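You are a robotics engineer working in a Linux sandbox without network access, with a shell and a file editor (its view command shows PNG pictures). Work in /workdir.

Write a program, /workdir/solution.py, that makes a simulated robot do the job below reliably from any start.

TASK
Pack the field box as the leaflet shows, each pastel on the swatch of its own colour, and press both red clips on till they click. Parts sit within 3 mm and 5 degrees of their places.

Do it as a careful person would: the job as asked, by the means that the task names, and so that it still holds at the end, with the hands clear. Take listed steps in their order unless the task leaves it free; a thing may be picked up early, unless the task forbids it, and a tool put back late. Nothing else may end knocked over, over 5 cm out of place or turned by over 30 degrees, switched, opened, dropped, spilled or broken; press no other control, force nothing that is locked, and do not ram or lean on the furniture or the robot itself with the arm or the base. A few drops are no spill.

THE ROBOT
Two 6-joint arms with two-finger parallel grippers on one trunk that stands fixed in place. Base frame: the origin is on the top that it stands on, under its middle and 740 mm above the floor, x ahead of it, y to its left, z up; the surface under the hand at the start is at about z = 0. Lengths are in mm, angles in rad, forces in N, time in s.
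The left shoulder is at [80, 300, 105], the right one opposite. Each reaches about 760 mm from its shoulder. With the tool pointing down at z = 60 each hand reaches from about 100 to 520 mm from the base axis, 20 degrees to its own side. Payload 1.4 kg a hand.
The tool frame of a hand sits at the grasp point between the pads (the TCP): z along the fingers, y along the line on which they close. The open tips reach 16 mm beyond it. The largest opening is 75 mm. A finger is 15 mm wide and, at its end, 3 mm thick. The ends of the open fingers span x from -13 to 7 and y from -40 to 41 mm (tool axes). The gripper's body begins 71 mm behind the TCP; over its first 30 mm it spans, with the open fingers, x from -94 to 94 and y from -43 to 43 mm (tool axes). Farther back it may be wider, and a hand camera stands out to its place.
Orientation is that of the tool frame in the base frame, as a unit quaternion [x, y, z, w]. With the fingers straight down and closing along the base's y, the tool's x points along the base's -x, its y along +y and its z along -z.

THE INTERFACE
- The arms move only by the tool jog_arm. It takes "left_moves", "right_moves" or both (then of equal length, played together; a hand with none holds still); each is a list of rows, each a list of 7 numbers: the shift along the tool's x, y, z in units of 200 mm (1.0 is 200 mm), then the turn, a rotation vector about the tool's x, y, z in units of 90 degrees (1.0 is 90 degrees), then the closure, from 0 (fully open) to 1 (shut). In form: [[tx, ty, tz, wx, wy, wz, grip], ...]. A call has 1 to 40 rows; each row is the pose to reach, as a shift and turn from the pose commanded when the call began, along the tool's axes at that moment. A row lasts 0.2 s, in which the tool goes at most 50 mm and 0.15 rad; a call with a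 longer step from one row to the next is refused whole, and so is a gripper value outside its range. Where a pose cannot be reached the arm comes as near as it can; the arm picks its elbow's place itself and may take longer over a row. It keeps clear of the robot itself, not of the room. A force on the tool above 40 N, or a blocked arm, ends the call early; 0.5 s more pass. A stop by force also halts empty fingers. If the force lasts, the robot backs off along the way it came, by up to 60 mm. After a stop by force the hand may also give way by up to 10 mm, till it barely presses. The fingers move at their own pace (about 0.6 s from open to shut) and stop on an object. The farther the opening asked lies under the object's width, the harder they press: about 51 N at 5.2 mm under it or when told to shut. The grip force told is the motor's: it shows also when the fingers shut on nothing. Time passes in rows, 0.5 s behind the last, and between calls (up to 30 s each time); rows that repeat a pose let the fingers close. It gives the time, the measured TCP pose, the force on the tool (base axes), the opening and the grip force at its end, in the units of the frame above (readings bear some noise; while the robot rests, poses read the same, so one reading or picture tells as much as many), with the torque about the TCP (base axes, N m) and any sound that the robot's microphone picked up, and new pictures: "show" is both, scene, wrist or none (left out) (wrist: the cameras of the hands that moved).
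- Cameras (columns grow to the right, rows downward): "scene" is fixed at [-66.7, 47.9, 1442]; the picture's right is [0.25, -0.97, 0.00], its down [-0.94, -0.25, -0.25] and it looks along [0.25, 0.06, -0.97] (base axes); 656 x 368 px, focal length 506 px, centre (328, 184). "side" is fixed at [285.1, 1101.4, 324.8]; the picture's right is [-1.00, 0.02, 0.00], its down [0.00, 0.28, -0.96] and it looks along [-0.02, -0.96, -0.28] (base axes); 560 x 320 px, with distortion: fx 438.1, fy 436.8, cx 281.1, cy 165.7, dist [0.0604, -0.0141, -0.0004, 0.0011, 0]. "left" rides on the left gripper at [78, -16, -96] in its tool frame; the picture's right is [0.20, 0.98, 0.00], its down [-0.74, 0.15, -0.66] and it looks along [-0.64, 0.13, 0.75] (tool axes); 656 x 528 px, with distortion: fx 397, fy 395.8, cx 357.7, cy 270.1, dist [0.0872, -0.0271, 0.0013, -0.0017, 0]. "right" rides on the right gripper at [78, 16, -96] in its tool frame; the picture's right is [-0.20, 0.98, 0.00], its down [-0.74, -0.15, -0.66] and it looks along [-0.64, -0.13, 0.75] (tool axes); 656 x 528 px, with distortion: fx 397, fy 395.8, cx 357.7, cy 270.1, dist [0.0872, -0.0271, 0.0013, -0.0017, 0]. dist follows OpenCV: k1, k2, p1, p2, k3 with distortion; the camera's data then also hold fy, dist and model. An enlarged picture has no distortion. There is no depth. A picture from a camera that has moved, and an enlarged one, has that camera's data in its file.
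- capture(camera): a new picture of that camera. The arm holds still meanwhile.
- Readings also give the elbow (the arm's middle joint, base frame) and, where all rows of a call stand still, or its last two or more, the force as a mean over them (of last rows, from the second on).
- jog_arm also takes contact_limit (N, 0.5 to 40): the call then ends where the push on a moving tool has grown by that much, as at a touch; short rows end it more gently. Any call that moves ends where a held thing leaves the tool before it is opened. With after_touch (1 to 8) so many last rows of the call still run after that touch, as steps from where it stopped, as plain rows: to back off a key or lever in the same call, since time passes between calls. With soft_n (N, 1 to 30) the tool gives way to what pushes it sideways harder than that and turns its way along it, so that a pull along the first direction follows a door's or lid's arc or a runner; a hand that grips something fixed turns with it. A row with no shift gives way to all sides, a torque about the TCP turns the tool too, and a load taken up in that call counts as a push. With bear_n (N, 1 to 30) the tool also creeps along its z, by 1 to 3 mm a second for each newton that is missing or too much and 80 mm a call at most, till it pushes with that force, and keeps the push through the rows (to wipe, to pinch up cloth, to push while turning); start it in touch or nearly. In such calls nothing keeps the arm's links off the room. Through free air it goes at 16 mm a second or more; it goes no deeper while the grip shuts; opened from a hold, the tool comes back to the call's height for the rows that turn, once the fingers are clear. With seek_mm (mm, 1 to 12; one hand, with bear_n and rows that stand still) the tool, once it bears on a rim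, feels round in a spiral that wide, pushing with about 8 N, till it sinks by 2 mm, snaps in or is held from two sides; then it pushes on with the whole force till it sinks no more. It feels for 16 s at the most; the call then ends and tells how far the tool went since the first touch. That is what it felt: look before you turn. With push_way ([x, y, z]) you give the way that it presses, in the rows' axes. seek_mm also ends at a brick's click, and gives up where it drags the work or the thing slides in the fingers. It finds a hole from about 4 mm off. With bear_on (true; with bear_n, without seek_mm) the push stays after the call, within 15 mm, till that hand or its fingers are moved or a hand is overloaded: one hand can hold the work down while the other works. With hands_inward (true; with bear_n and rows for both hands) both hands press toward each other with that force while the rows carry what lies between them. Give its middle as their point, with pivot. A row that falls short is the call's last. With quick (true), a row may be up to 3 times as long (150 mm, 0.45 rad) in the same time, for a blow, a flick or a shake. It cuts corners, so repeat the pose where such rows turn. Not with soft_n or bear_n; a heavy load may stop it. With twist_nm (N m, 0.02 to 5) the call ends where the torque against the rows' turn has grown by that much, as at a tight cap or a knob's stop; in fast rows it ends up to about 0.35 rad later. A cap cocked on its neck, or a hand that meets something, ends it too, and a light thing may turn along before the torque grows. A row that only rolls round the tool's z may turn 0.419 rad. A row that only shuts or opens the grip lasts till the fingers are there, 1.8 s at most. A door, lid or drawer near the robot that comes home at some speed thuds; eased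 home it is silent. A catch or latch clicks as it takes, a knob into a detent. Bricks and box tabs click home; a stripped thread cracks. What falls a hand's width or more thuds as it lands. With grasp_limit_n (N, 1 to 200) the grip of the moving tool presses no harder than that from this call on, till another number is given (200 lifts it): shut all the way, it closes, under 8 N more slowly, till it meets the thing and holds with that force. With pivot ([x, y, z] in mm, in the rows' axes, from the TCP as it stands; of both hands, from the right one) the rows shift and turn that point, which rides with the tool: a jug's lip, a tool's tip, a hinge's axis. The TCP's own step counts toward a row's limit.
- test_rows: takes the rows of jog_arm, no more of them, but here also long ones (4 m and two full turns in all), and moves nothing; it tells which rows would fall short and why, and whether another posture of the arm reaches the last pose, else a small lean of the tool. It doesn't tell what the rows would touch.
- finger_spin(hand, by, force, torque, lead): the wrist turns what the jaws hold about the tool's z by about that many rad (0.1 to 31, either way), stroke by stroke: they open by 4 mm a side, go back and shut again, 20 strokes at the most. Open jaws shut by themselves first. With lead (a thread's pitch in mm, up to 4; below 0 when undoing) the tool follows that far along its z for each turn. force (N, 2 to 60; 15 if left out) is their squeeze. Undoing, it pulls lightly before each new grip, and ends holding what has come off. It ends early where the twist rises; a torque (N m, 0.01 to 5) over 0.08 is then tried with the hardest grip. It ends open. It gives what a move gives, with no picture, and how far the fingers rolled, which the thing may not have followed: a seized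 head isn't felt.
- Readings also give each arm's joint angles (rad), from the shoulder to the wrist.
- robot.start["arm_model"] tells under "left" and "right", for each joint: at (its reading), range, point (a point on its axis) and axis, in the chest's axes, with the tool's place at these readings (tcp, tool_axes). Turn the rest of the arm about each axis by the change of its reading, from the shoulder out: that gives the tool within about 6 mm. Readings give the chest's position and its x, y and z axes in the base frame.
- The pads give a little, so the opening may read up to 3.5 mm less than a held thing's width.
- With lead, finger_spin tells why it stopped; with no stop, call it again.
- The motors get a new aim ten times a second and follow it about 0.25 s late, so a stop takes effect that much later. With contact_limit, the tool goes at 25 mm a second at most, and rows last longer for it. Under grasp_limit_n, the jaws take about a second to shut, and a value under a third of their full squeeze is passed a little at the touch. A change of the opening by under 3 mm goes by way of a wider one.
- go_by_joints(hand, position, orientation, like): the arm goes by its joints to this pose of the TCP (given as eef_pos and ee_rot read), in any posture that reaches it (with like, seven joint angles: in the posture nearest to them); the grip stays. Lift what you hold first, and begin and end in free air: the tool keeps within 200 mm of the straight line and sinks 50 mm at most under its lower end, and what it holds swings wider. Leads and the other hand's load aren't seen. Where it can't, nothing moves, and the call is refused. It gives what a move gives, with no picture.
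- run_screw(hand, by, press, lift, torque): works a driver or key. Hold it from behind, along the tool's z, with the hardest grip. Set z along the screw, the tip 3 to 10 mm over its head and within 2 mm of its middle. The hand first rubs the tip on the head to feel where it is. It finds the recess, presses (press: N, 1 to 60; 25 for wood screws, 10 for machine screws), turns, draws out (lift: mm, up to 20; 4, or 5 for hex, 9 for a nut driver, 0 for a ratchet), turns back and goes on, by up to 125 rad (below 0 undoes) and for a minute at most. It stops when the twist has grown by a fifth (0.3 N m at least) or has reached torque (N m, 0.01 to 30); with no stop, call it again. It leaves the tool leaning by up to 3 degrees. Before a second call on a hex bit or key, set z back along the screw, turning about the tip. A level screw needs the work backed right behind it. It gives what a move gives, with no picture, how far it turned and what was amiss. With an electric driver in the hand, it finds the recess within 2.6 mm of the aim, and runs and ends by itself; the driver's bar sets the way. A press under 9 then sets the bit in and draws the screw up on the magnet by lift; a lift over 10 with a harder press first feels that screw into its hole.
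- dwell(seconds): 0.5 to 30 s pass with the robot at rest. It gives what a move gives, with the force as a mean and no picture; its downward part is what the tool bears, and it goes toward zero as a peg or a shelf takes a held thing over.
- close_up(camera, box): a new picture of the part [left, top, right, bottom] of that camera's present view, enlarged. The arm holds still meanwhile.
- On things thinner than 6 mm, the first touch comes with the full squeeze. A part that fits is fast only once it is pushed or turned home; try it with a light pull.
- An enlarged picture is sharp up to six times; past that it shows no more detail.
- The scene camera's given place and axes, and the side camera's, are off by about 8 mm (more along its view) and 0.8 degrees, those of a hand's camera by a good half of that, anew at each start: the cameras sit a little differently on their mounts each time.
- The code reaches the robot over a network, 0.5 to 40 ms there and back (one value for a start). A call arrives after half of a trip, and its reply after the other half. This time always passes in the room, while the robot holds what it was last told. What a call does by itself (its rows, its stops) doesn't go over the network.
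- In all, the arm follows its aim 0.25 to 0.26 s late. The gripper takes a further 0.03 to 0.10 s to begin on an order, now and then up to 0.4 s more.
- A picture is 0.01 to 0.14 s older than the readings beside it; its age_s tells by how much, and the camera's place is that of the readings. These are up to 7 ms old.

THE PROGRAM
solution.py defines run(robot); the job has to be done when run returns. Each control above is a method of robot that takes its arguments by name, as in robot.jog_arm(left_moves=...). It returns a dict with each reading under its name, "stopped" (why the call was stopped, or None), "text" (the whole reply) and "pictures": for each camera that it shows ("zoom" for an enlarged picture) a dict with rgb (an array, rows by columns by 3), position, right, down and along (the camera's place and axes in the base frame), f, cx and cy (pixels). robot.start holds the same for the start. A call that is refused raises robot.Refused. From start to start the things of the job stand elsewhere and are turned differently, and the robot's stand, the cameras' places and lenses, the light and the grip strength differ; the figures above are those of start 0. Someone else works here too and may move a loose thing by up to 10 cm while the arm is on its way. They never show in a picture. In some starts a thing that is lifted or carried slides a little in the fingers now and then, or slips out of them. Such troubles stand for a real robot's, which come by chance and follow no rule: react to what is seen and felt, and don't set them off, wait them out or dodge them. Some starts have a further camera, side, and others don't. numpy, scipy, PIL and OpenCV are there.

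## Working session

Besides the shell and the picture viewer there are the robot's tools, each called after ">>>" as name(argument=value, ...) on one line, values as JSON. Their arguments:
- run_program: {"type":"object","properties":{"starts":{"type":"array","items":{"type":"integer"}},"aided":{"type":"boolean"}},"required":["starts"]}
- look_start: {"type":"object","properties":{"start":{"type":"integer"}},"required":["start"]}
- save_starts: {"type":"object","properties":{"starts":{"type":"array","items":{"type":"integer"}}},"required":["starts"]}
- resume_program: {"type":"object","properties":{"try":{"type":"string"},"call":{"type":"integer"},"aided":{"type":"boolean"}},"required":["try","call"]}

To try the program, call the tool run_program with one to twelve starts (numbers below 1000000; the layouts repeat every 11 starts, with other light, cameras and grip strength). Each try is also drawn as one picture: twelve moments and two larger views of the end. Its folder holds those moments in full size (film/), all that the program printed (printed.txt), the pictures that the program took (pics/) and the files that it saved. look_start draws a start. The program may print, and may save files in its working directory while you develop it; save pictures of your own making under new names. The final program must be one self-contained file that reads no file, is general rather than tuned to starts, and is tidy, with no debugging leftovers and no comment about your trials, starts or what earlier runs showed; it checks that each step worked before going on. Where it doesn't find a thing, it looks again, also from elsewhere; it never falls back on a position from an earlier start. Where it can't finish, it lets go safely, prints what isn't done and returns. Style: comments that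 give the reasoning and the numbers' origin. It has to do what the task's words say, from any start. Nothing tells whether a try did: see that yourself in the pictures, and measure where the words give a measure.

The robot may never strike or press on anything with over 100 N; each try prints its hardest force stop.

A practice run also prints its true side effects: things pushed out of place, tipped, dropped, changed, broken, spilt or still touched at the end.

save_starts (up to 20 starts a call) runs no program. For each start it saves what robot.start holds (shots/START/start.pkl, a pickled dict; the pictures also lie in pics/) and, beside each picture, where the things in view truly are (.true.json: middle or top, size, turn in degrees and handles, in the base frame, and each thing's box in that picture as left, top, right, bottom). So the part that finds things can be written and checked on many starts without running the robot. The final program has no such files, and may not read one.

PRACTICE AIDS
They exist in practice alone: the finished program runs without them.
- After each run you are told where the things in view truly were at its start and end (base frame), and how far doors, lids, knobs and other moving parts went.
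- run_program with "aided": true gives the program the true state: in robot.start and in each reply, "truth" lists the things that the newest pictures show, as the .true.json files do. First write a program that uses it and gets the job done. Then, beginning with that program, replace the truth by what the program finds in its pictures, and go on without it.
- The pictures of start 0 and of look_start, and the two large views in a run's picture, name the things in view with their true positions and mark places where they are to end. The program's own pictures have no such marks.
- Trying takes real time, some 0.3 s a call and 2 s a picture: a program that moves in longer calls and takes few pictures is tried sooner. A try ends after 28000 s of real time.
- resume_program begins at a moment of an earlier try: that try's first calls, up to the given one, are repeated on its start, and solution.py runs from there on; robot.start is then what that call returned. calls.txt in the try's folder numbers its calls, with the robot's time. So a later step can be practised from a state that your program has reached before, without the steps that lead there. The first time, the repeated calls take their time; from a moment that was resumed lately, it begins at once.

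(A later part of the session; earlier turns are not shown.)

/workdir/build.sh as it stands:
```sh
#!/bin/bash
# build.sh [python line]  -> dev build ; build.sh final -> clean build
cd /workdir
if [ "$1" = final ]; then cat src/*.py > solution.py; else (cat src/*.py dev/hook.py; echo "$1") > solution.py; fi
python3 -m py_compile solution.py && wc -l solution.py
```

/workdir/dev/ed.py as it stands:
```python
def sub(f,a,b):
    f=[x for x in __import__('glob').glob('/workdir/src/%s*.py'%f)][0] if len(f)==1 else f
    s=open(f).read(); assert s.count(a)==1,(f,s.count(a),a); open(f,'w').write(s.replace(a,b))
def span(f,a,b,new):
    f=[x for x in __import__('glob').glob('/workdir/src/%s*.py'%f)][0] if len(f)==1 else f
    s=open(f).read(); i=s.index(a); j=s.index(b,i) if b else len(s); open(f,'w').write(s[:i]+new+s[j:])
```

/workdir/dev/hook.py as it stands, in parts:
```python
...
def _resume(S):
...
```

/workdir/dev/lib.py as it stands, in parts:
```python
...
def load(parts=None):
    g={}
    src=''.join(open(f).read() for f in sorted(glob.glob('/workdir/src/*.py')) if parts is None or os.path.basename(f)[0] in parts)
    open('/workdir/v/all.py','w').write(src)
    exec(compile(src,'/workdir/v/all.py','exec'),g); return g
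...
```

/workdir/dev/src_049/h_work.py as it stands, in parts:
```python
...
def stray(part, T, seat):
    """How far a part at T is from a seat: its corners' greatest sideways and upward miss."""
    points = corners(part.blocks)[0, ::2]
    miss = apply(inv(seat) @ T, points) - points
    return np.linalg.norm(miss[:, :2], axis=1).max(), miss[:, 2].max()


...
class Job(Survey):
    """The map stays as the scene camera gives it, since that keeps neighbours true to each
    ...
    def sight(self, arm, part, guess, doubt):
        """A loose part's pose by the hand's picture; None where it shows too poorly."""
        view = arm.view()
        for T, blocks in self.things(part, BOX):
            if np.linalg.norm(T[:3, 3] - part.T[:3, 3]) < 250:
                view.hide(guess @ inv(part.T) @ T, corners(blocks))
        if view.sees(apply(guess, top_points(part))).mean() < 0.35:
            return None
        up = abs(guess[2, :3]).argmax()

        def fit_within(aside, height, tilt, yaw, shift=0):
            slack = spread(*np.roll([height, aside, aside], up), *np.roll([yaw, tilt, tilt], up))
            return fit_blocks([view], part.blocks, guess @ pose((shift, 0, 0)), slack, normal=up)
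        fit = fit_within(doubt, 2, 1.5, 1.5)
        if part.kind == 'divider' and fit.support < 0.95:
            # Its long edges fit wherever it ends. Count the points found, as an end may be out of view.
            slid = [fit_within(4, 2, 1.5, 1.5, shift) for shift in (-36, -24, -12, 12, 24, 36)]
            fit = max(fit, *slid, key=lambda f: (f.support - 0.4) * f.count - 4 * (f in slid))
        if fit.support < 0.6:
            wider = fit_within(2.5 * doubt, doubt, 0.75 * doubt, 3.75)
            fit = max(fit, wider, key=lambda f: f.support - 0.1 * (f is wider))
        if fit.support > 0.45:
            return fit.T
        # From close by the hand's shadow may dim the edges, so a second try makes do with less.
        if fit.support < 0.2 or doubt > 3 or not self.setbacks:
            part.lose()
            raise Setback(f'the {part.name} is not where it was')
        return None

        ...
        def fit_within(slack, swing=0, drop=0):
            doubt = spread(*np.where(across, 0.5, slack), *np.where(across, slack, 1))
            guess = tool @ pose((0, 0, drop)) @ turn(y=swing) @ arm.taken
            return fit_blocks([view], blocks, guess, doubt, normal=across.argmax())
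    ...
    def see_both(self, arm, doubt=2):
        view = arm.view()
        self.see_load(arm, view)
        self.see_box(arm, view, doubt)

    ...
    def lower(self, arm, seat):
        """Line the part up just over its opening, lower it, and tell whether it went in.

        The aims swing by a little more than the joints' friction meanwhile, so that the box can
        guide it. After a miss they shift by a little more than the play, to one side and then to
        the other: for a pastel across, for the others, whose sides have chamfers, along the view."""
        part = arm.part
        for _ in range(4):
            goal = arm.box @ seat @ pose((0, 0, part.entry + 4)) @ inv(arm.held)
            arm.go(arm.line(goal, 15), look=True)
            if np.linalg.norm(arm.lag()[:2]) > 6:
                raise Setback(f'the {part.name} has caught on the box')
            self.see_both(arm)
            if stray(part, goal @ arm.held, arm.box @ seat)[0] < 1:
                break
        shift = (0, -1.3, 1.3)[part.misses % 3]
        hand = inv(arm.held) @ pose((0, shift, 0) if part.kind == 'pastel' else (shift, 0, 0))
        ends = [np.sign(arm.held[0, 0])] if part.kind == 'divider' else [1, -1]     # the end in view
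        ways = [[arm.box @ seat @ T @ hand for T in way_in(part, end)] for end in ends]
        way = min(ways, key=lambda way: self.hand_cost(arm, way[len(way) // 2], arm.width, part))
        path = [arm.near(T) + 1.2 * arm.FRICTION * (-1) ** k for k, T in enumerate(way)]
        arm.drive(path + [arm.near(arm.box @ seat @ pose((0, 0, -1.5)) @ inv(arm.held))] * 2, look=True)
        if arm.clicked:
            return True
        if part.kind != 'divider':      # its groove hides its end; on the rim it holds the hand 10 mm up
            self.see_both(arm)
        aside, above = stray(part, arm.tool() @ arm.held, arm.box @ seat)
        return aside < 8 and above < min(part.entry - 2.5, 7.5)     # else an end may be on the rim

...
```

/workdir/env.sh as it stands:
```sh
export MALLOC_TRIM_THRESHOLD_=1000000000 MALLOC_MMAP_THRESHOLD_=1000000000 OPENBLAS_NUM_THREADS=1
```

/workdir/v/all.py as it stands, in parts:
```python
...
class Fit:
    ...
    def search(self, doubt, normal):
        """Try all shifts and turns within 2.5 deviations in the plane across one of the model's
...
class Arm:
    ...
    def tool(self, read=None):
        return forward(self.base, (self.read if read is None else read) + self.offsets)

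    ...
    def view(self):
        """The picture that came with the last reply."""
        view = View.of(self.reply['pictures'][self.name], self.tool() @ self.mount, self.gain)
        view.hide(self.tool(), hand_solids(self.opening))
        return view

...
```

View /workdir/v/r.png

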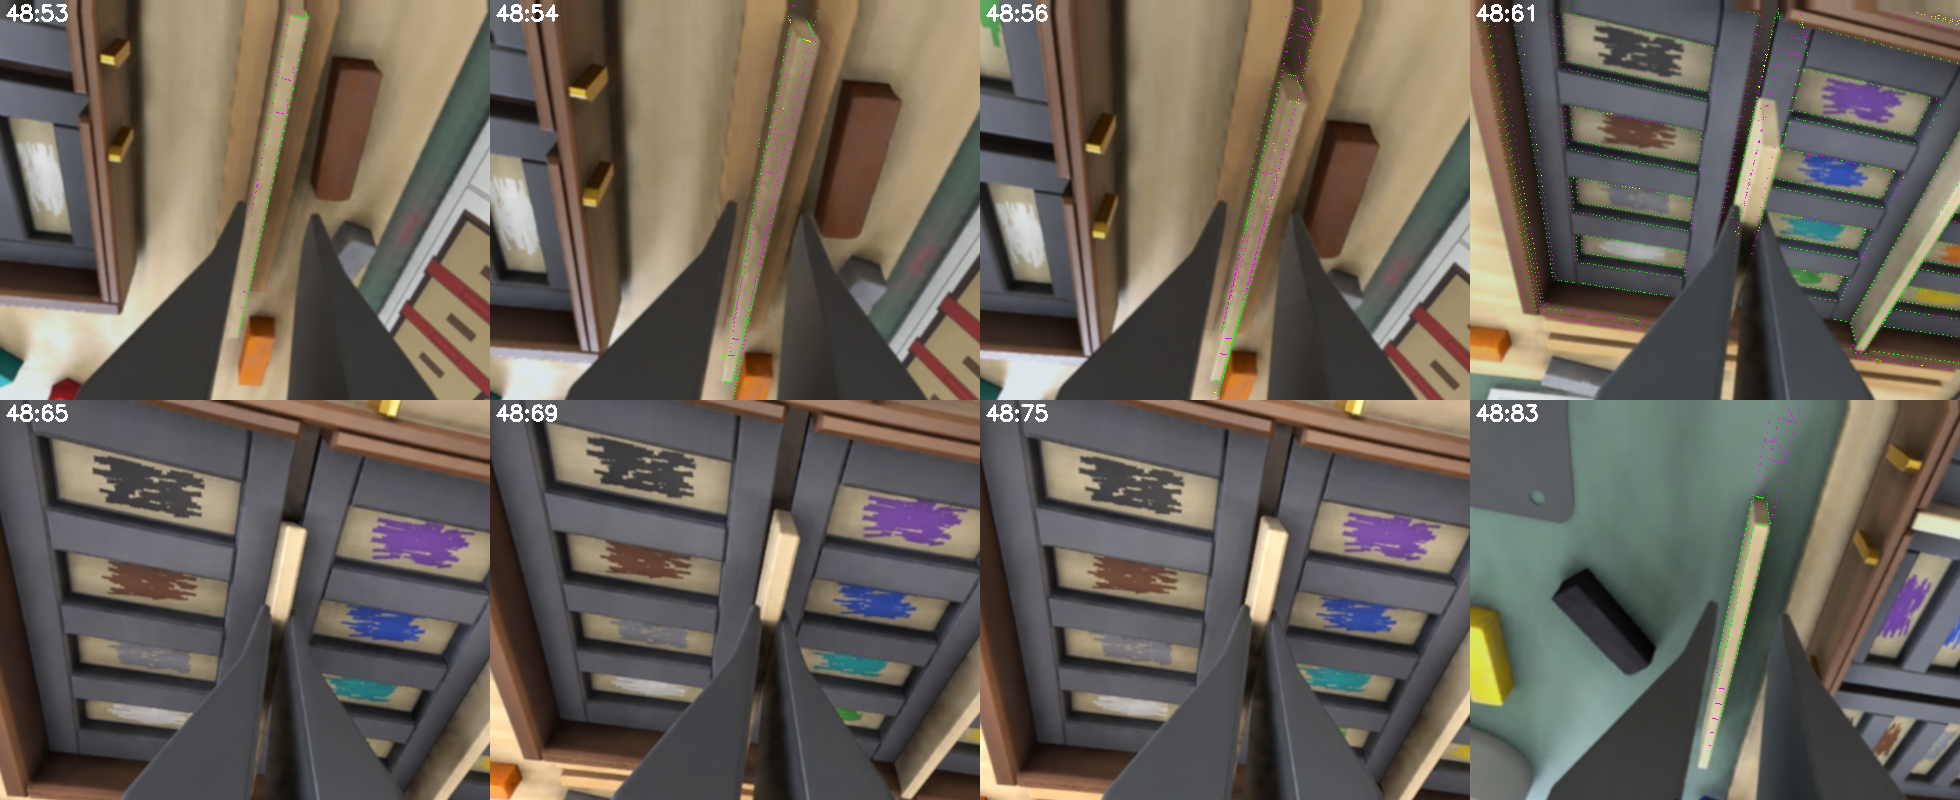

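```bash
cd /workdir/dev; . ../env.sh; cat g3.py; for r in 046 049; do python3 g3.py $r | awk -F'[( ]+' '{print}' | python3 -c "
import sys,re
for l in sys.stdin:
    m=re.search(r'sup (\S+) (\S+) x(\S+) \| best other (\S+) (\S+) \((\S+)',l)
    if m and int(m[5])>int(m[2]) and abs(float(m[6])-float(m[3]))>3: print(l.strip())
"; done; sed -n 68,135p ../src/b_kit.py
```

```text
"""divider slides on logged sight fits"""
from rf import *
g=load()
for r in sys.argv[1:]:
  for d in sorted(glob.glob(f'/workdir/runs/{r}*')):
    d,L=loadrun(d); done=set()
    for l in L:
        if l[0]=='fit' and l[2].startswith('fit_within<sight') and l[3]['blocks'][0,3]==78 and l[1] not in done:
            done.add(l[1]); a=l[3]; v,f=refit(g,d,a)
            S=[g['fit_blocks']([v],a['blocks'],a['guess']@g['pose']((s,0,0)),g['spread'](4,4,2,1.5,1.5,1.5)) for s in(-36,-24,-12,12,24,36)]
            k=lambda f:(f.support-.4)*f.count
            b=max(S,key=k)
            print(d[-8:],l[1],'sup %.2f %.0f x%.0f'%(f.support,k(f),g['gap'](a['guess'],f.T)[0]),'| best other %.2f %.0f'%(b.support,k(b)),six(g['gap'](a['guess'],b.T)),'SLID' if k(b)-4>k(f) and f.support<.95 else '')
start130 68 sup 0.82 33 x0 | best other 0.96 40 (24.0 0.1 -1.2 | 0.3 0.1 0.3) SLID
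start130 92 sup 0.84 49 x-3 | best other 1.00 56 (12.0 -0.5 -0.7 | -0.7 0.1 -0.4) SLID
start130 93 sup 0.86 58 x-0 | best other 0.99 68 (12.0 0.7 -1.3 | 0.4 0.2 0.1) SLID
start130 120 sup 0.93 61 x1 | best other 1.00 67 (26.7 0.2 -1.8 | -0.4 -0.2 0.8) SLID
start130 121 sup 0.90 57 x-0 | best other 1.00 62 (12.0 0.4 -1.0 | 0.3 0.2 0.0) SLID
start130 59 sup 0.70 21 x11 | best other 0.92 33 (19.5 1.7 -0.4 | -0.2 -0.7 0.6) SLID
start142 44 sup 0.96 56 x-0 | best other 1.00 59 (-3.1 -0.6 -1.3 | 0.4 0.9 -0.2)
start147 58 sup 0.58 20 x-1 | best other 0.66 29 (-5.1 -0.6 3.6 | 0.8 -0.1 0.8) SLID
start148 54 sup 0.41 1 x-1 | best other 0.64 23 (-6.6 -2.1 3.8 | 0.4 -1.4 0.6) SLID
start148 55 sup 0.48 9 x-0 | best other 0.57 16 (-7.6 -0.2 3.1 | 0.2 -1.4 0.4) SLID
start148 56 sup 0.46 7 x-1 | best other 0.53 13 (-6.9 -0.7 2.6 | 0.1 -1.2 -0.1) SLID
start148 83 sup 0.65 38 x0 | best other 0.99 78 (33.4 1.7 1.0 | -0.3 0.6 -0.2) SLID
start149 59 sup 0.74 26 x-1 | best other 0.90 31 (-11.9 -0.6 1.6 | 0.3 0.6 0.6) SLID
start149 60 sup 0.52 10 x3 | best other 0.71 26 (11.1 -0.6 -0.0 | -0.8 -0.4 -0.8) SLID


class Part:
    """A thing to be packed, what is known of it, and how it is handled.

    seat    its pose in the box when packed
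    mark    the block whose top face it is searched by
    hold    the block that the fingers hold it by; `tip`: the fingertips' height on it
    along   how far from the middle it may be held, toward the end that the camera is on
    entry   how far above its seat it first meets the box
    """

    def __init__(self, kind, name, blocks, seat, mark, hold, tip, along, entry, force):
        self.kind, self.name, self.blocks, self.seat = kind, name, blocks, seat
        self.mark, self.hold, self.tip, self.along = blocks[mark], blocks[hold], tip, along
        self.entry, self.force = entry, force
        # Held by the ends of its handle, a cover or clip lies across the hand's picture, which
        # then shows both of its ends and both walls. Held by the sides, only one end would show.
        self.side = 90 if kind in ('cover', 'clip') else 0
        self.T = None           # where it lies loose, if that is known
        self.last = None        # else where it was lost sight of
        self.absent = []        # where a hand has looked for it in vain
        self.origin = None      # where it lay when it was last taken up
        self.searches = 0       # how often the hands have searched the whole table in vain
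        self.failures = 0       # how many tries to take it there have failed
        self.shunned = {}       # extra cost for each arm and side that has failed to take it
        self.regrips = 0        # how often it has been set down again
        self.misses = 0         # how often it has failed to go in
        self.packed = False

    def lose(self):
        """Give up the place where it was thought to lie."""
        self.T, self.last, self.failures = None, self.T[:2, 3], 0
        self.absent.append(self.last)


KINDS = 'divider', 'pastel', 'cover', 'clip'     # the leaflet's four steps


def kit():
    """All parts in the leaflet's order."""
    def across(x, z):
        return pose((x, 0, z)) @ turn(z=90)
    # A divider is held off its middle so that the camera sees one end. A pastel is held by its
    # upper half, which stands out of the foam, and gently, being chalk.
    return ([Part('divider', f'divider {k + 1}', DIVIDER, across(x, FLOOR), 0, 0, 15, (24, 32), RIM - FLOOR, 30)
             for k, x in enumerate((-BAY / 2, BAY / 2))]
            + [Part('pastel', f'{name} pastel', pastel_blocks(colour), pose((x, y, SWATCH)), 0, 0, 8,
                    (0, -9, 9, -17, 17), FOAM_TOP - SWATCH, 15)
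               for (name, colour), (x, y) in zip(PALETTE.items(), POCKETS)]
            + [Part('cover', f'cover {k + 1}', COVER, across(x, RIM - 10), 2, 2, 13.5, (0,), 10, 30)
               for k, x in enumerate((-BAY, 0, BAY))]
            + [Part('clip', f'clip {k + 1}', CLIP, across(x, RIM - 16), 0, 1, 22.5, (0,), 16, 45)
               for k, x in enumerate((-BAY / 2, BAY / 2))])


def moved(blocks, T):
    """Blocks after a shift and quarter turns."""
    a, b = apply(T, blocks[:, :3]), apply(T, blocks[:, 3:6])
    return np.c_[np.minimum(a, b), np.maximum(a, b), blocks[:, 6:]]


def corners(blocks):
    return np.array([list(itertools.product(*zip(b[:3], b[3:6]))) for b in blocks])


def rolled(blocks, angle):
    """The pose of a part that lies rolled over by so many degrees, in its frame when upright."""
```

```bash
cd /workdir/dev; . ../env.sh; cat > e106.py <<'E'
from ed import *
sub('h','''            # Its long edges fit wherever it ends. Count the points found, as an end may be out of view.
            slid = [fit_within(4, 2, 1.5, 1.5, shift) for shift in (-36, -24, -12, 12, 24, 36)]
            fit = max(fit, *slid, key=lambda f: (f.support - 0.4) * f.count - 4 * (f in slid))
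''','''            # Its long edges fit wherever it ends, so only a nearly perfect fit proves a shift.
            # Count the points found, as an end may be out of view.
            slid = [fit_within(4, 2, 1.5, 1.5, shift) for shift in (-36, -24, -12, 12, 24, 36)]
            fit = max([fit] + [f for f in slid if f.support > 0.91],
                      key=lambda f: (f.support - 0.4) * f.count - 4 * (f in slid))
''')
sub('h','''        if part.kind != 'divider':      # its groove hides its end; on the rim it holds the hand 10 mm up
            self.see_both(arm)
        aside, above = stray(part, arm.tool() @ arm.held, arm.box @ seat)
''','''        taken = arm.taken
        if part.kind != 'divider':      # its groove hides its end; on the rim it holds the hand 10 mm up
            self.see_both(arm)
        aside, above = stray(part, arm.tool() @ arm.held, arm.box @ seat)
        if part.kind == 'pastel':
            # In the dark foam its lower edges fade, so it may only seem pushed up in the fingers.
            # From the second try on the hand's depth will do, with 1.5 mm to spare; a look follows.
            arm.taken = taken
            if part.misses:
                above = min(above, stray(part, arm.tool() @ taken, arm.box @ seat)[1] + 1.5)
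''')
E
PYTHONPATH=. python3 e106.py; cat rs.py; grep -n "PACK" ../runs/049_start148/trace.txt | head -12;  grep -n "PACK" ../runs/049_start150/trace.txt | grep grey; grep -n "PACK" ../runs/049_start142/trace.txt | grep black
```

```text
"""rebuild the Job of a run at a call"""
from rf import *
g=load(); globals().update({k:v for k,v in g.items() if k[0]!='_'})
def rebuild(run,n):
    d,L=loadrun(run); S=[l for l in L if l[0]=='state' and l[1]<=n][-1][2]; sv=[l for l in L if l[0]=='survey' and l[1]<=n][-1]
    class R: start=L[0][4]
    j=Job(R); j.fix,j.box,j.racks=np.array(S['fix']),np.array(S['box']),[np.array(T) for T in S['racks']]
    by={p.name:p for p in j.parts}; j.parts=[by[x[0]] for x in S['parts']]; Ts={x[0]:x[1] for x in sv[2]['parts']}
    for p,(nm,seat,packed) in zip(j.parts,S['parts']): p.packed=packed; p.seat=np.array(seat); p.T=Ts[nm]
    for a,(o,m,gn,aim,c) in zip(j.arms,S['arms']): a.offsets,a.mount,a.gain,a.aim,a.box=np.array(o),np.array(m),np.array(gn),np.array(aim),j.box
    mid=j.box[1,3]*.5+100; j.plan=Plan(scene_views(g,d,L,sv[1],j.fix),(-20,mid-640),(740,mid+640)); j.plan.rule_out(j.box,BOX_HULL)
    for p in j.parts:
        if p.T is not None: j.plan.rule_out(p.T,p.blocks)
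        if p.packed: p.T=None
    j.plan.map_clutter(); j.level_known=True
    return j,by
def why(j,arm,T,opening,part):
    q=arm.joints(T,0.06)
    if q is None: return 'joints %s'%(None if inverse(arm.base,T) is None else (inverse(arm.base,T)-arm.offsets).round(2))
    pts=arm.body(q,opening)
    return 'clut %.0f stands %s robot %.0f things %.0f low %.0f'%(j.plan.clutter_gap(pts),[round(block_gap(pts,*s)) for s in j.plan.stands],block_gap(pts,np.eye(4),ROBOT),min(block_gap(pts,*t) for t in j.things(part)),pts[:,2].min())
50:[36] PACK divider 1
92:[51] PACK divider 2
273:[99] PACK pink pastel
307:[114] PACK red pastel
340:[128] PACK orange pastel
399:[150] PACK yellow pastel
441:[165] PACK purple pastel
497:[193] PACK blue pastel
539:[207] PACK teal pastel
550:[216] PACK teal pastel
582:[230] PACK green pastel
708:[297] PACK green pastel
456:[233] PACK grey pastel
418:[217] PACK black pastel
```

```bash
cd /workdir/dev; . ../env.sh; cat mk.py; cat > mkr.py <<'E'
import sys,pickle,subprocess
run,n,last=sys.argv[1],int(sys.argv[2]),sys.argv[3]
L=pickle.load(open(f'/workdir/runs/{run}/log.pkl','rb')); S=[l for l in L if l[0]=='state' and l[1]<=n][-1][2]
code=f"""_resume({S!r})
_pk3=Job.pack
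def _stop(s,part):
    _pk3(s,part)
    if part.name=={last!r}: raise SystemExit
Job.pack=_stop
"""
subprocess.run(['/workdir/build.sh',code])
E
python3 mkr.py 049_start148 230 "white pastel"
```

```text
"""mk.py run call 'python line' -> resumed dev build"""
import sys,pickle,glob,subprocess
L=pickle.load(open(f'/workdir/runs/{sys.argv[1]}/log.pkl','rb')); S=[l for l in L if l[0]=='state' and l[1]<=int(sys.argv[2])][-1]
print('state at',S[1]); subprocess.run(['/workdir/build.sh',open('/workdir/dev/topple.py').read()+f'\n_resume({S[2]!r})\n'+sys.argv[3]])
2260 solution.py
```

>>> resume_program(try="049_start148", call=230)

```text
start 148: the program ran to its end; ended at 1112 s after 225 calls; force stops 0; side effects: none; picture: runs/050_start148/film.png
truly, at the start (base frame, mm): field box middle [297.0, 200.0, 28.0], turned -90.0 degrees; chunky pastel middle [43.0, 119.0, 9.0], turned 89.0 degrees; chunky pastel middle [457.0, -8.0, 17.0], turned -90.0 degrees; chunky pastel middle [342.0, -90.0, 17.0], turned -48.0 degrees; chunky pastel middle [90.0, -114.0, 9.0], turned 127.0 degrees; chunky pastel middle [605.0, -55.0, 9.0], turned 9.0 degrees; chunky pastel middle [280.0, -31.0, 17.0], turned -51.0 degrees; chunky pastel middle [201.0, -13.0, 17.0], turned -24.0 degrees; chunky pastel middle [445.0, -178.0, 17.0], turned 52.0 degrees; chunky pastel middle [529.0, -101.0, 13.0], turned 176.0 degrees; chunky pastel middle [488.0, 72.0, 17.0], turned 76.0 degrees; chunky pastel middle [468.0, 148.0, 17.0], turned 96.0 degrees; chunky pastel middle [110.0, 154.0, 9.0], turned 129.0 degrees; foam-lined cover middle [162.0, 469.0, 20.0], turned -61.0 degrees; foam-lined cover middle [355.0, 450.0, 22.0], turned 0.0 degrees; foam-lined cover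 middle [463.0, 450.0, 22.0], turned 0.0 degrees
truly, at the end (base frame, mm): field box middle [297.0, 200.0, 28.0], turned -90.0 degrees; chunky pastel middle [346.0, 291.0, 29.0], turned 90.0 degrees; chunky pastel middle [313.0, 293.0, 29.0], turned 91.0 degrees; chunky pastel middle [281.0, 291.0, 29.0], turned -91.0 degrees; chunky pastel middle [248.0, 292.0, 29.0], turned 89.0 degrees; chunky pastel middle [605.0, -55.0, 9.0], turned 9.0 degrees; chunky pastel middle [314.0, 199.0, 29.0], turned -91.0 degrees; chunky pastel middle [280.0, 199.0, 29.0], turned -91.0 degrees; chunky pastel middle [248.0, 200.0, 29.0], turned -91.0 degrees; chunky pastel middle [529.0, -101.0, 13.0], turned 176.0 degrees; chunky pastel middle [488.0, 72.0, 17.0], turned 76.0 degrees; chunky pastel middle [468.0, 148.0, 17.0], turned 96.0 degrees; chunky pastel middle [110.0, 154.0, 9.0], turned 129.0 degrees; foam-lined cover middle [162.0, 469.0, 20.0], turned -61.0 degrees; foam-lined cover middle [355.0, 450.0, 22.0], turned 0.0 degrees; foam-lined cover middle [463.0, 450.0, 22.0], turned 0.0 degrees
Setback: 'numpy.float64' object is not iterable
Setback: 'numpy.float64' object is not iterable
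Setback: 'numpy.float64' object is not iterable
Setback: 'numpy.float64' object is not iterable
Setback: 'numpy.float64' object is not iterable
Setback: 'numpy.float64' object is not iterable
Setback: 'numpy.float64' object is not iterable
Setback: 'numpy.float64' object is not iterable
Setback: 'numpy.float64' object is not iterable
Setback: 'numpy.float64' object is not iterable
Setback: 'numpy.float64' object is not iterable
Setback: 'numpy.float64' object is not iterable
Setback: 'numpy.float64' object is not iterable
Setback: 'numpy.float64' object is not iterable
Setback: 'numpy.float64' object is not iterable
Setback: 'numpy.float64' object is not iterable
Setback: 'numpy.float64' object is not iterable
Setback: 'numpy.float64' object is not iterable
Not packed: green pastel, black pastel, brown pastel, grey pastel, white pastel, cover 1, cover 2, cover 3, clip 1, clip 2
calls 225 real 1037 cpu 158
```

```bash
cd /workdir/dev; . ../env.sh; head -30 ../runs/050_start148/trace.txt | cut -c1-160; diff -r src_049 ../src; tail -8 ../solution.py | cut -c1-200
```

```text
[4] l rest<survey n33 at [-155.  528.  172.] err (-0.6 -1.9 0.2 | 0.1 -0.1 0.2) F [ 0. -0.  1.] w75.0 t644
[9] COSTS cove 2.0/12.3 cove 2.9/12.3 cove 3.2/12.3
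[9] COSTS clip 3.3/15.4 clip 4.2/15.4
[9] COSTS brow 2.2/10.7 whit 2.5/10.0 grey 2.6/9.2 gree 4.0/13.4 blac 4.6/8.9
[9] survey box [301.6 204.7   8. ] -89.6 missing []
[9] HUNT divider 1
[11] l hunt<locate n40 at [301. 205. 130.] err (-0.5 -0.0 -0.3 | 0.2 -0.0 -0.1) F [ 0. -0.  1.] w75.0 t658
[13] l rest<survey n33 at [-155.  528.  172.] err (-0.2 -1.9 0.1 | 0.2 -0.1 0.1) F [-0. -1. -1.] w75.0 t666
[18] COSTS cove 1.9/12.9 cove 2.8/12.9 cove 3.0/12.9
[18] COSTS clip 3.2/15.4 clip 3.9/15.4
[18] COSTS brow 2.0/10.7 whit 2.3/9.6 grey 2.3/10.4 gree 3.9/13.9 blac 4.4/10.1
[18] survey box [301.7 204.7   7.6] -89.6 missing []
[18] HUNT divider 1
[20] l hunt<locate n40 at [301. 205. 130.] err (-0.6 0.2 -0.3 | -0.2 0.1 0.1) F [-1.  0. -0.] w75.0 t679
[22] l rest<survey n33 at [-156.  528.  174.] err (-1.4 -1.7 2.5 | 0.2 0.1 -0.0) F [ 0. -0. -0.] w75.0 t687
[30] COSTS cove 1.7/11.9 cove 2.9/11.9 cove 3.1/11.9
[30] COSTS clip 3.0/15.6 clip 4.3/15.6
[30] COSTS grey 2.6/8.4 brow 2.7/9.2 whit 3.2/7.9 gree 3.8/11.9 blac 4.8/11.2
[30] survey box [301.9 204.6   7. ] -89.6 missing []
[30] HUNT divider 2
[32] l hunt<locate n40 at [303. 204. 130.] err (1.5 -0.3 0.1 | 0.1 0.0 0.0) F [ 0. -0. -1.] w75.0 t704
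[34] l rest<survey n33 at [-153.  529.  172.] err (2.2 -1.4 0.2 | 0.1 -0.0 0.0) F [0. 0. 0.] w75.0 t712
[42] COSTS cove 1.7/12.8 cove 2.9/12.8 cove 3.2/12.8
[42] COSTS clip 3.0/14.7 clip 4.2/14.7
[42] COSTS grey 2.2/8.3 brow 2.7/9.1 whit 3.1/7.8 gree 3.8/11.8 blac 4.8/11.2
[42] survey box [302.  204.5   6.5] -89.6 missing []
[42] HUNT divider 2
[44] l hunt<locate n40 at [302. 205. 130.] err (-0.2 0.7 0.1 | -0.1 -0.0 -0.1) F [-1.  0. -0.] w75.0 t730
[46] l rest<survey n33 at [-155.  531.  173.] err (-0.6 0.8 0.9 | 0.2 0.2 0.2) F [ 0.  0. -1.] w75.0 t738
[54] COSTS cove 1.7/10.2 cove 3.0/10.2 cove 3.1/10.2
diff -r src_049/h_work.py ../src/h_work.py
130c130,131
<             # Its long edges fit wherever it ends. Count the points found, as an end may be out of view.
---
>             # Its long edges fit wherever it ends, so only a nearly perfect fit proves a shift.
>             # Count the points found, as an end may be out of view.
132c133,134
<             fit = max(fit, *slid, key=lambda f: (f.support - 0.4) * f.count - 4 * (f in slid))
---
>             fit = max([fit] + [f for f in slid if f.support > 0.91],
>                       key=lambda f: (f.support - 0.4) * f.count - 4 * (f in slid))
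308a311
>         taken = arm.taken
311a315,320
>         if part.kind == 'pastel':
>             # In the dark foam its lower edges fade, so it may only seem pushed up in the fingers.
>             # From the second try on the hand's depth will do, with 1.5 mm to spare; a look follows.
>             arm.taken = taken
>             if part.misses:
>                 above = min(above, stray(part, arm.tool() @ taken, arm.box @ seat)[1] + 1.5)
        _pk.dump(_LOG,open('log.pkl','wb')); print('calls',_N[0],'real %.0f cpu %.0f'%(_tm.time()-_T0,_tm.process_time()))
_resume({'fix': [[0.999965, -0.008418, 0.0, 12.808806], [0.008418, 0.999965, 0.0, -7.873221], [0.0, 0.0, 1.0, -19.271477], [0.0, 0.0, 0.0, 1.0]], 'box': [[0.00814, 0.999962, 0.003034, 301.58648], [-0.
_pk3=Job.pack
def _stop(s,part):
    _pk3(s,part)
    if part.name=='white pastel': raise SystemExit
Job.pack=_stop
```

```bash
cd /workdir/dev; . ../env.sh; PYTHONPATH=. python3 -c "
from ed import *
sub('h','own > min(wood + 2, *others):    #','own > min([wood + 2] + others):  #')
"; grep -n -E "(min|max)\([^\[]*\*[a-z]" ../src/*.py | cut -c1-170; sed -i 's/^_pk3=Job.pack/Job.secure=lambda s,p:None\n_pk3=Job.pack/' mkr.py; python3 mkr.py 049_start148 230 "white pastel"
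```

```text
../src/h_work.py:220:            slid = max((fit_within(*start) for start in [[5], *starts]), key=lambda f: f.support)
../src/h_work.py:241:            fit = max(fit, *free, key=lambda f: f.support - 0.04 * (f in free))
2261 solution.py
```

>>> resume_program(try="049_start148", call=230)

```text
start 148: the program ran to its end; ended at 964 s after 122 calls; force stops 0; side effects: none; picture: runs/051_start148/film.png
truly, at the start (base frame, mm): field box middle [297.0, 200.0, 28.0], turned -90.0 degrees; chunky pastel middle [43.0, 119.0, 9.0], turned 89.0 degrees; chunky pastel middle [457.0, -8.0, 17.0], turned -90.0 degrees; chunky pastel middle [342.0, -90.0, 17.0], turned -48.0 degrees; chunky pastel middle [90.0, -114.0, 9.0], turned 127.0 degrees; chunky pastel middle [605.0, -55.0, 9.0], turned 9.0 degrees; chunky pastel middle [280.0, -31.0, 17.0], turned -51.0 degrees; chunky pastel middle [201.0, -13.0, 17.0], turned -24.0 degrees; chunky pastel middle [445.0, -178.0, 17.0], turned 52.0 degrees; chunky pastel middle [529.0, -101.0, 13.0], turned 176.0 degrees; chunky pastel middle [488.0, 72.0, 17.0], turned 76.0 degrees; chunky pastel middle [468.0, 148.0, 17.0], turned 96.0 degrees; chunky pastel middle [110.0, 154.0, 9.0], turned 129.0 degrees; foam-lined cover middle [162.0, 469.0, 20.0], turned -61.0 degrees; foam-lined cover middle [355.0, 450.0, 22.0], turned 0.0 degrees; foam-lined cover middle [463.0, 450.0, 22.0], turned 0.0 degrees
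truly, at the end (base frame, mm): field box middle [297.0, 200.0, 28.0], turned -90.0 degrees; chunky pastel middle [346.0, 291.0, 29.0], turned 90.0 degrees; chunky pastel middle [313.0, 293.0, 29.0], turned 91.0 degrees; chunky pastel middle [281.0, 291.0, 29.0], turned -91.0 degrees; chunky pastel middle [248.0, 292.0, 29.0], turned 89.0 degrees; chunky pastel middle [347.0, 199.0, 29.0], turned -90.0 degrees; chunky pastel middle [314.0, 199.0, 29.0], turned -91.0 degrees; chunky pastel middle [280.0, 199.0, 29.0], turned -91.0 degrees; chunky pastel middle [248.0, 200.0, 29.0], turned -91.0 degrees; chunky pastel middle [347.0, 109.0, 29.0], turned -90.0 degrees; chunky pastel middle [314.0, 108.0, 29.0], turned -91.0 degrees; chunky pastel middle [281.0, 108.0, 29.0], turned -91.0 degrees; chunky pastel middle [248.0, 108.0, 29.0], turned 90.0 degrees; foam-lined cover middle [162.0, 469.0, 20.0], turned -61.0 degrees; foam-lined cover middle [355.0, 450.0, 22.0], turned 0.0 degrees; foam-lined cover middle [463.0, 450.0, 22.0], turned 0.0 degrees
ob(robot).work()
    ~~~~~~~~~~~~~~~^^
  File "solution.py", line 2109, in work
    self.insist(4, lambda: part.packed or self.pack(part))
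    ~~~~~~~~~~~^^^^^^^^^^^^^^^^^^^^^^^^^^^^^^^^^^^^^^^^^^^
  File "solution.py", line 2080, in insist
    step(*arguments)
    ~~~~^^^^^^^^^^^^
  File "solution.py", line 2109, in <lambda>
    self.insist(4, lambda: part.packed or self.pack(part))
                                          ~~~~~~~~~^^^^^^
  File "solution.py", line 2259, in _stop
    if part.name=='white pastel': raise SystemExit
                                  ^^^^^^^^^^^^^^^^
SystemExit

calls 122 real 274 cpu 17
```

```bash
cd /workdir; grep -E "MISSED|LOWER|SEATED|SETBACK" runs/051_start148/trace.txt; ./build.sh final; awk 'length>120' solution.py | wc -l; grep -n -i -E "hook|pickle|open\(|imwrite|truth|start [0-9]|trial" solution.py; python3 -m pyflakes solution.py 2>&1 | head; cp solution.py dev/cand_052.py; cp -r src dev/src_052; sed -n 1,40p solution.py
```

```text
[35] LOWER green pastel 1.5 1.7
[39] SEATED green pastel 0.8
[48] LOWER black pastel 1.5 1.5
[52] SEATED black pastel 0.2
[74] LOWER brown pastel 0.8 0.2
[78] SEATED brown pastel 1.6
[88] LOWER grey pastel 0.8 -0.3
[92] SEATED grey pastel 0.6
[118] LOWER white pastel 2.3 2.0
[122] SEATED white pastel 0.9
2130 solution.py
0
python3.13: No module named pyflakes
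"""Pack the field box: two dividers, twelve pastels, three covers, two clips.

The scene camera tells roughly where everything lies. The arms' readings are some degrees
off, so each arm is first calibrated on the box, and every grasp and every insertion is then
steered by fitting block models of the parts to the edges in that hand's own picture.
Lengths are in mm, angles in rad unless a name or call says degrees.
"""
import heapq
import itertools

import cv2
import numpy as np
from scipy.optimize import least_squares, linear_sum_assignment
from scipy.spatial import ConvexHull
from scipy.spatial.transform import Rotation


class Setback(Exception):
    """A step did not work; the scene is looked at anew and the step tried again."""


# ---------------------------------------------------------------- poses (4 x 4 matrices)

def rot(vector):
    return cv2.Rodrigues(np.asarray(vector, float))[0]


def rotvec(R):
    return Rotation.from_matrix(R).as_rotvec()


def pose(place=(0, 0, 0), R=np.eye(3)):
    T = np.eye(4)
    T[:3, :3], T[:3, 3] = R, place
    return T


def turn(x=0, y=0, z=0):
    """A pure turn, given as a rotation vector in degrees."""
    return pose(R=rot(np.radians([x, y, z])))
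```

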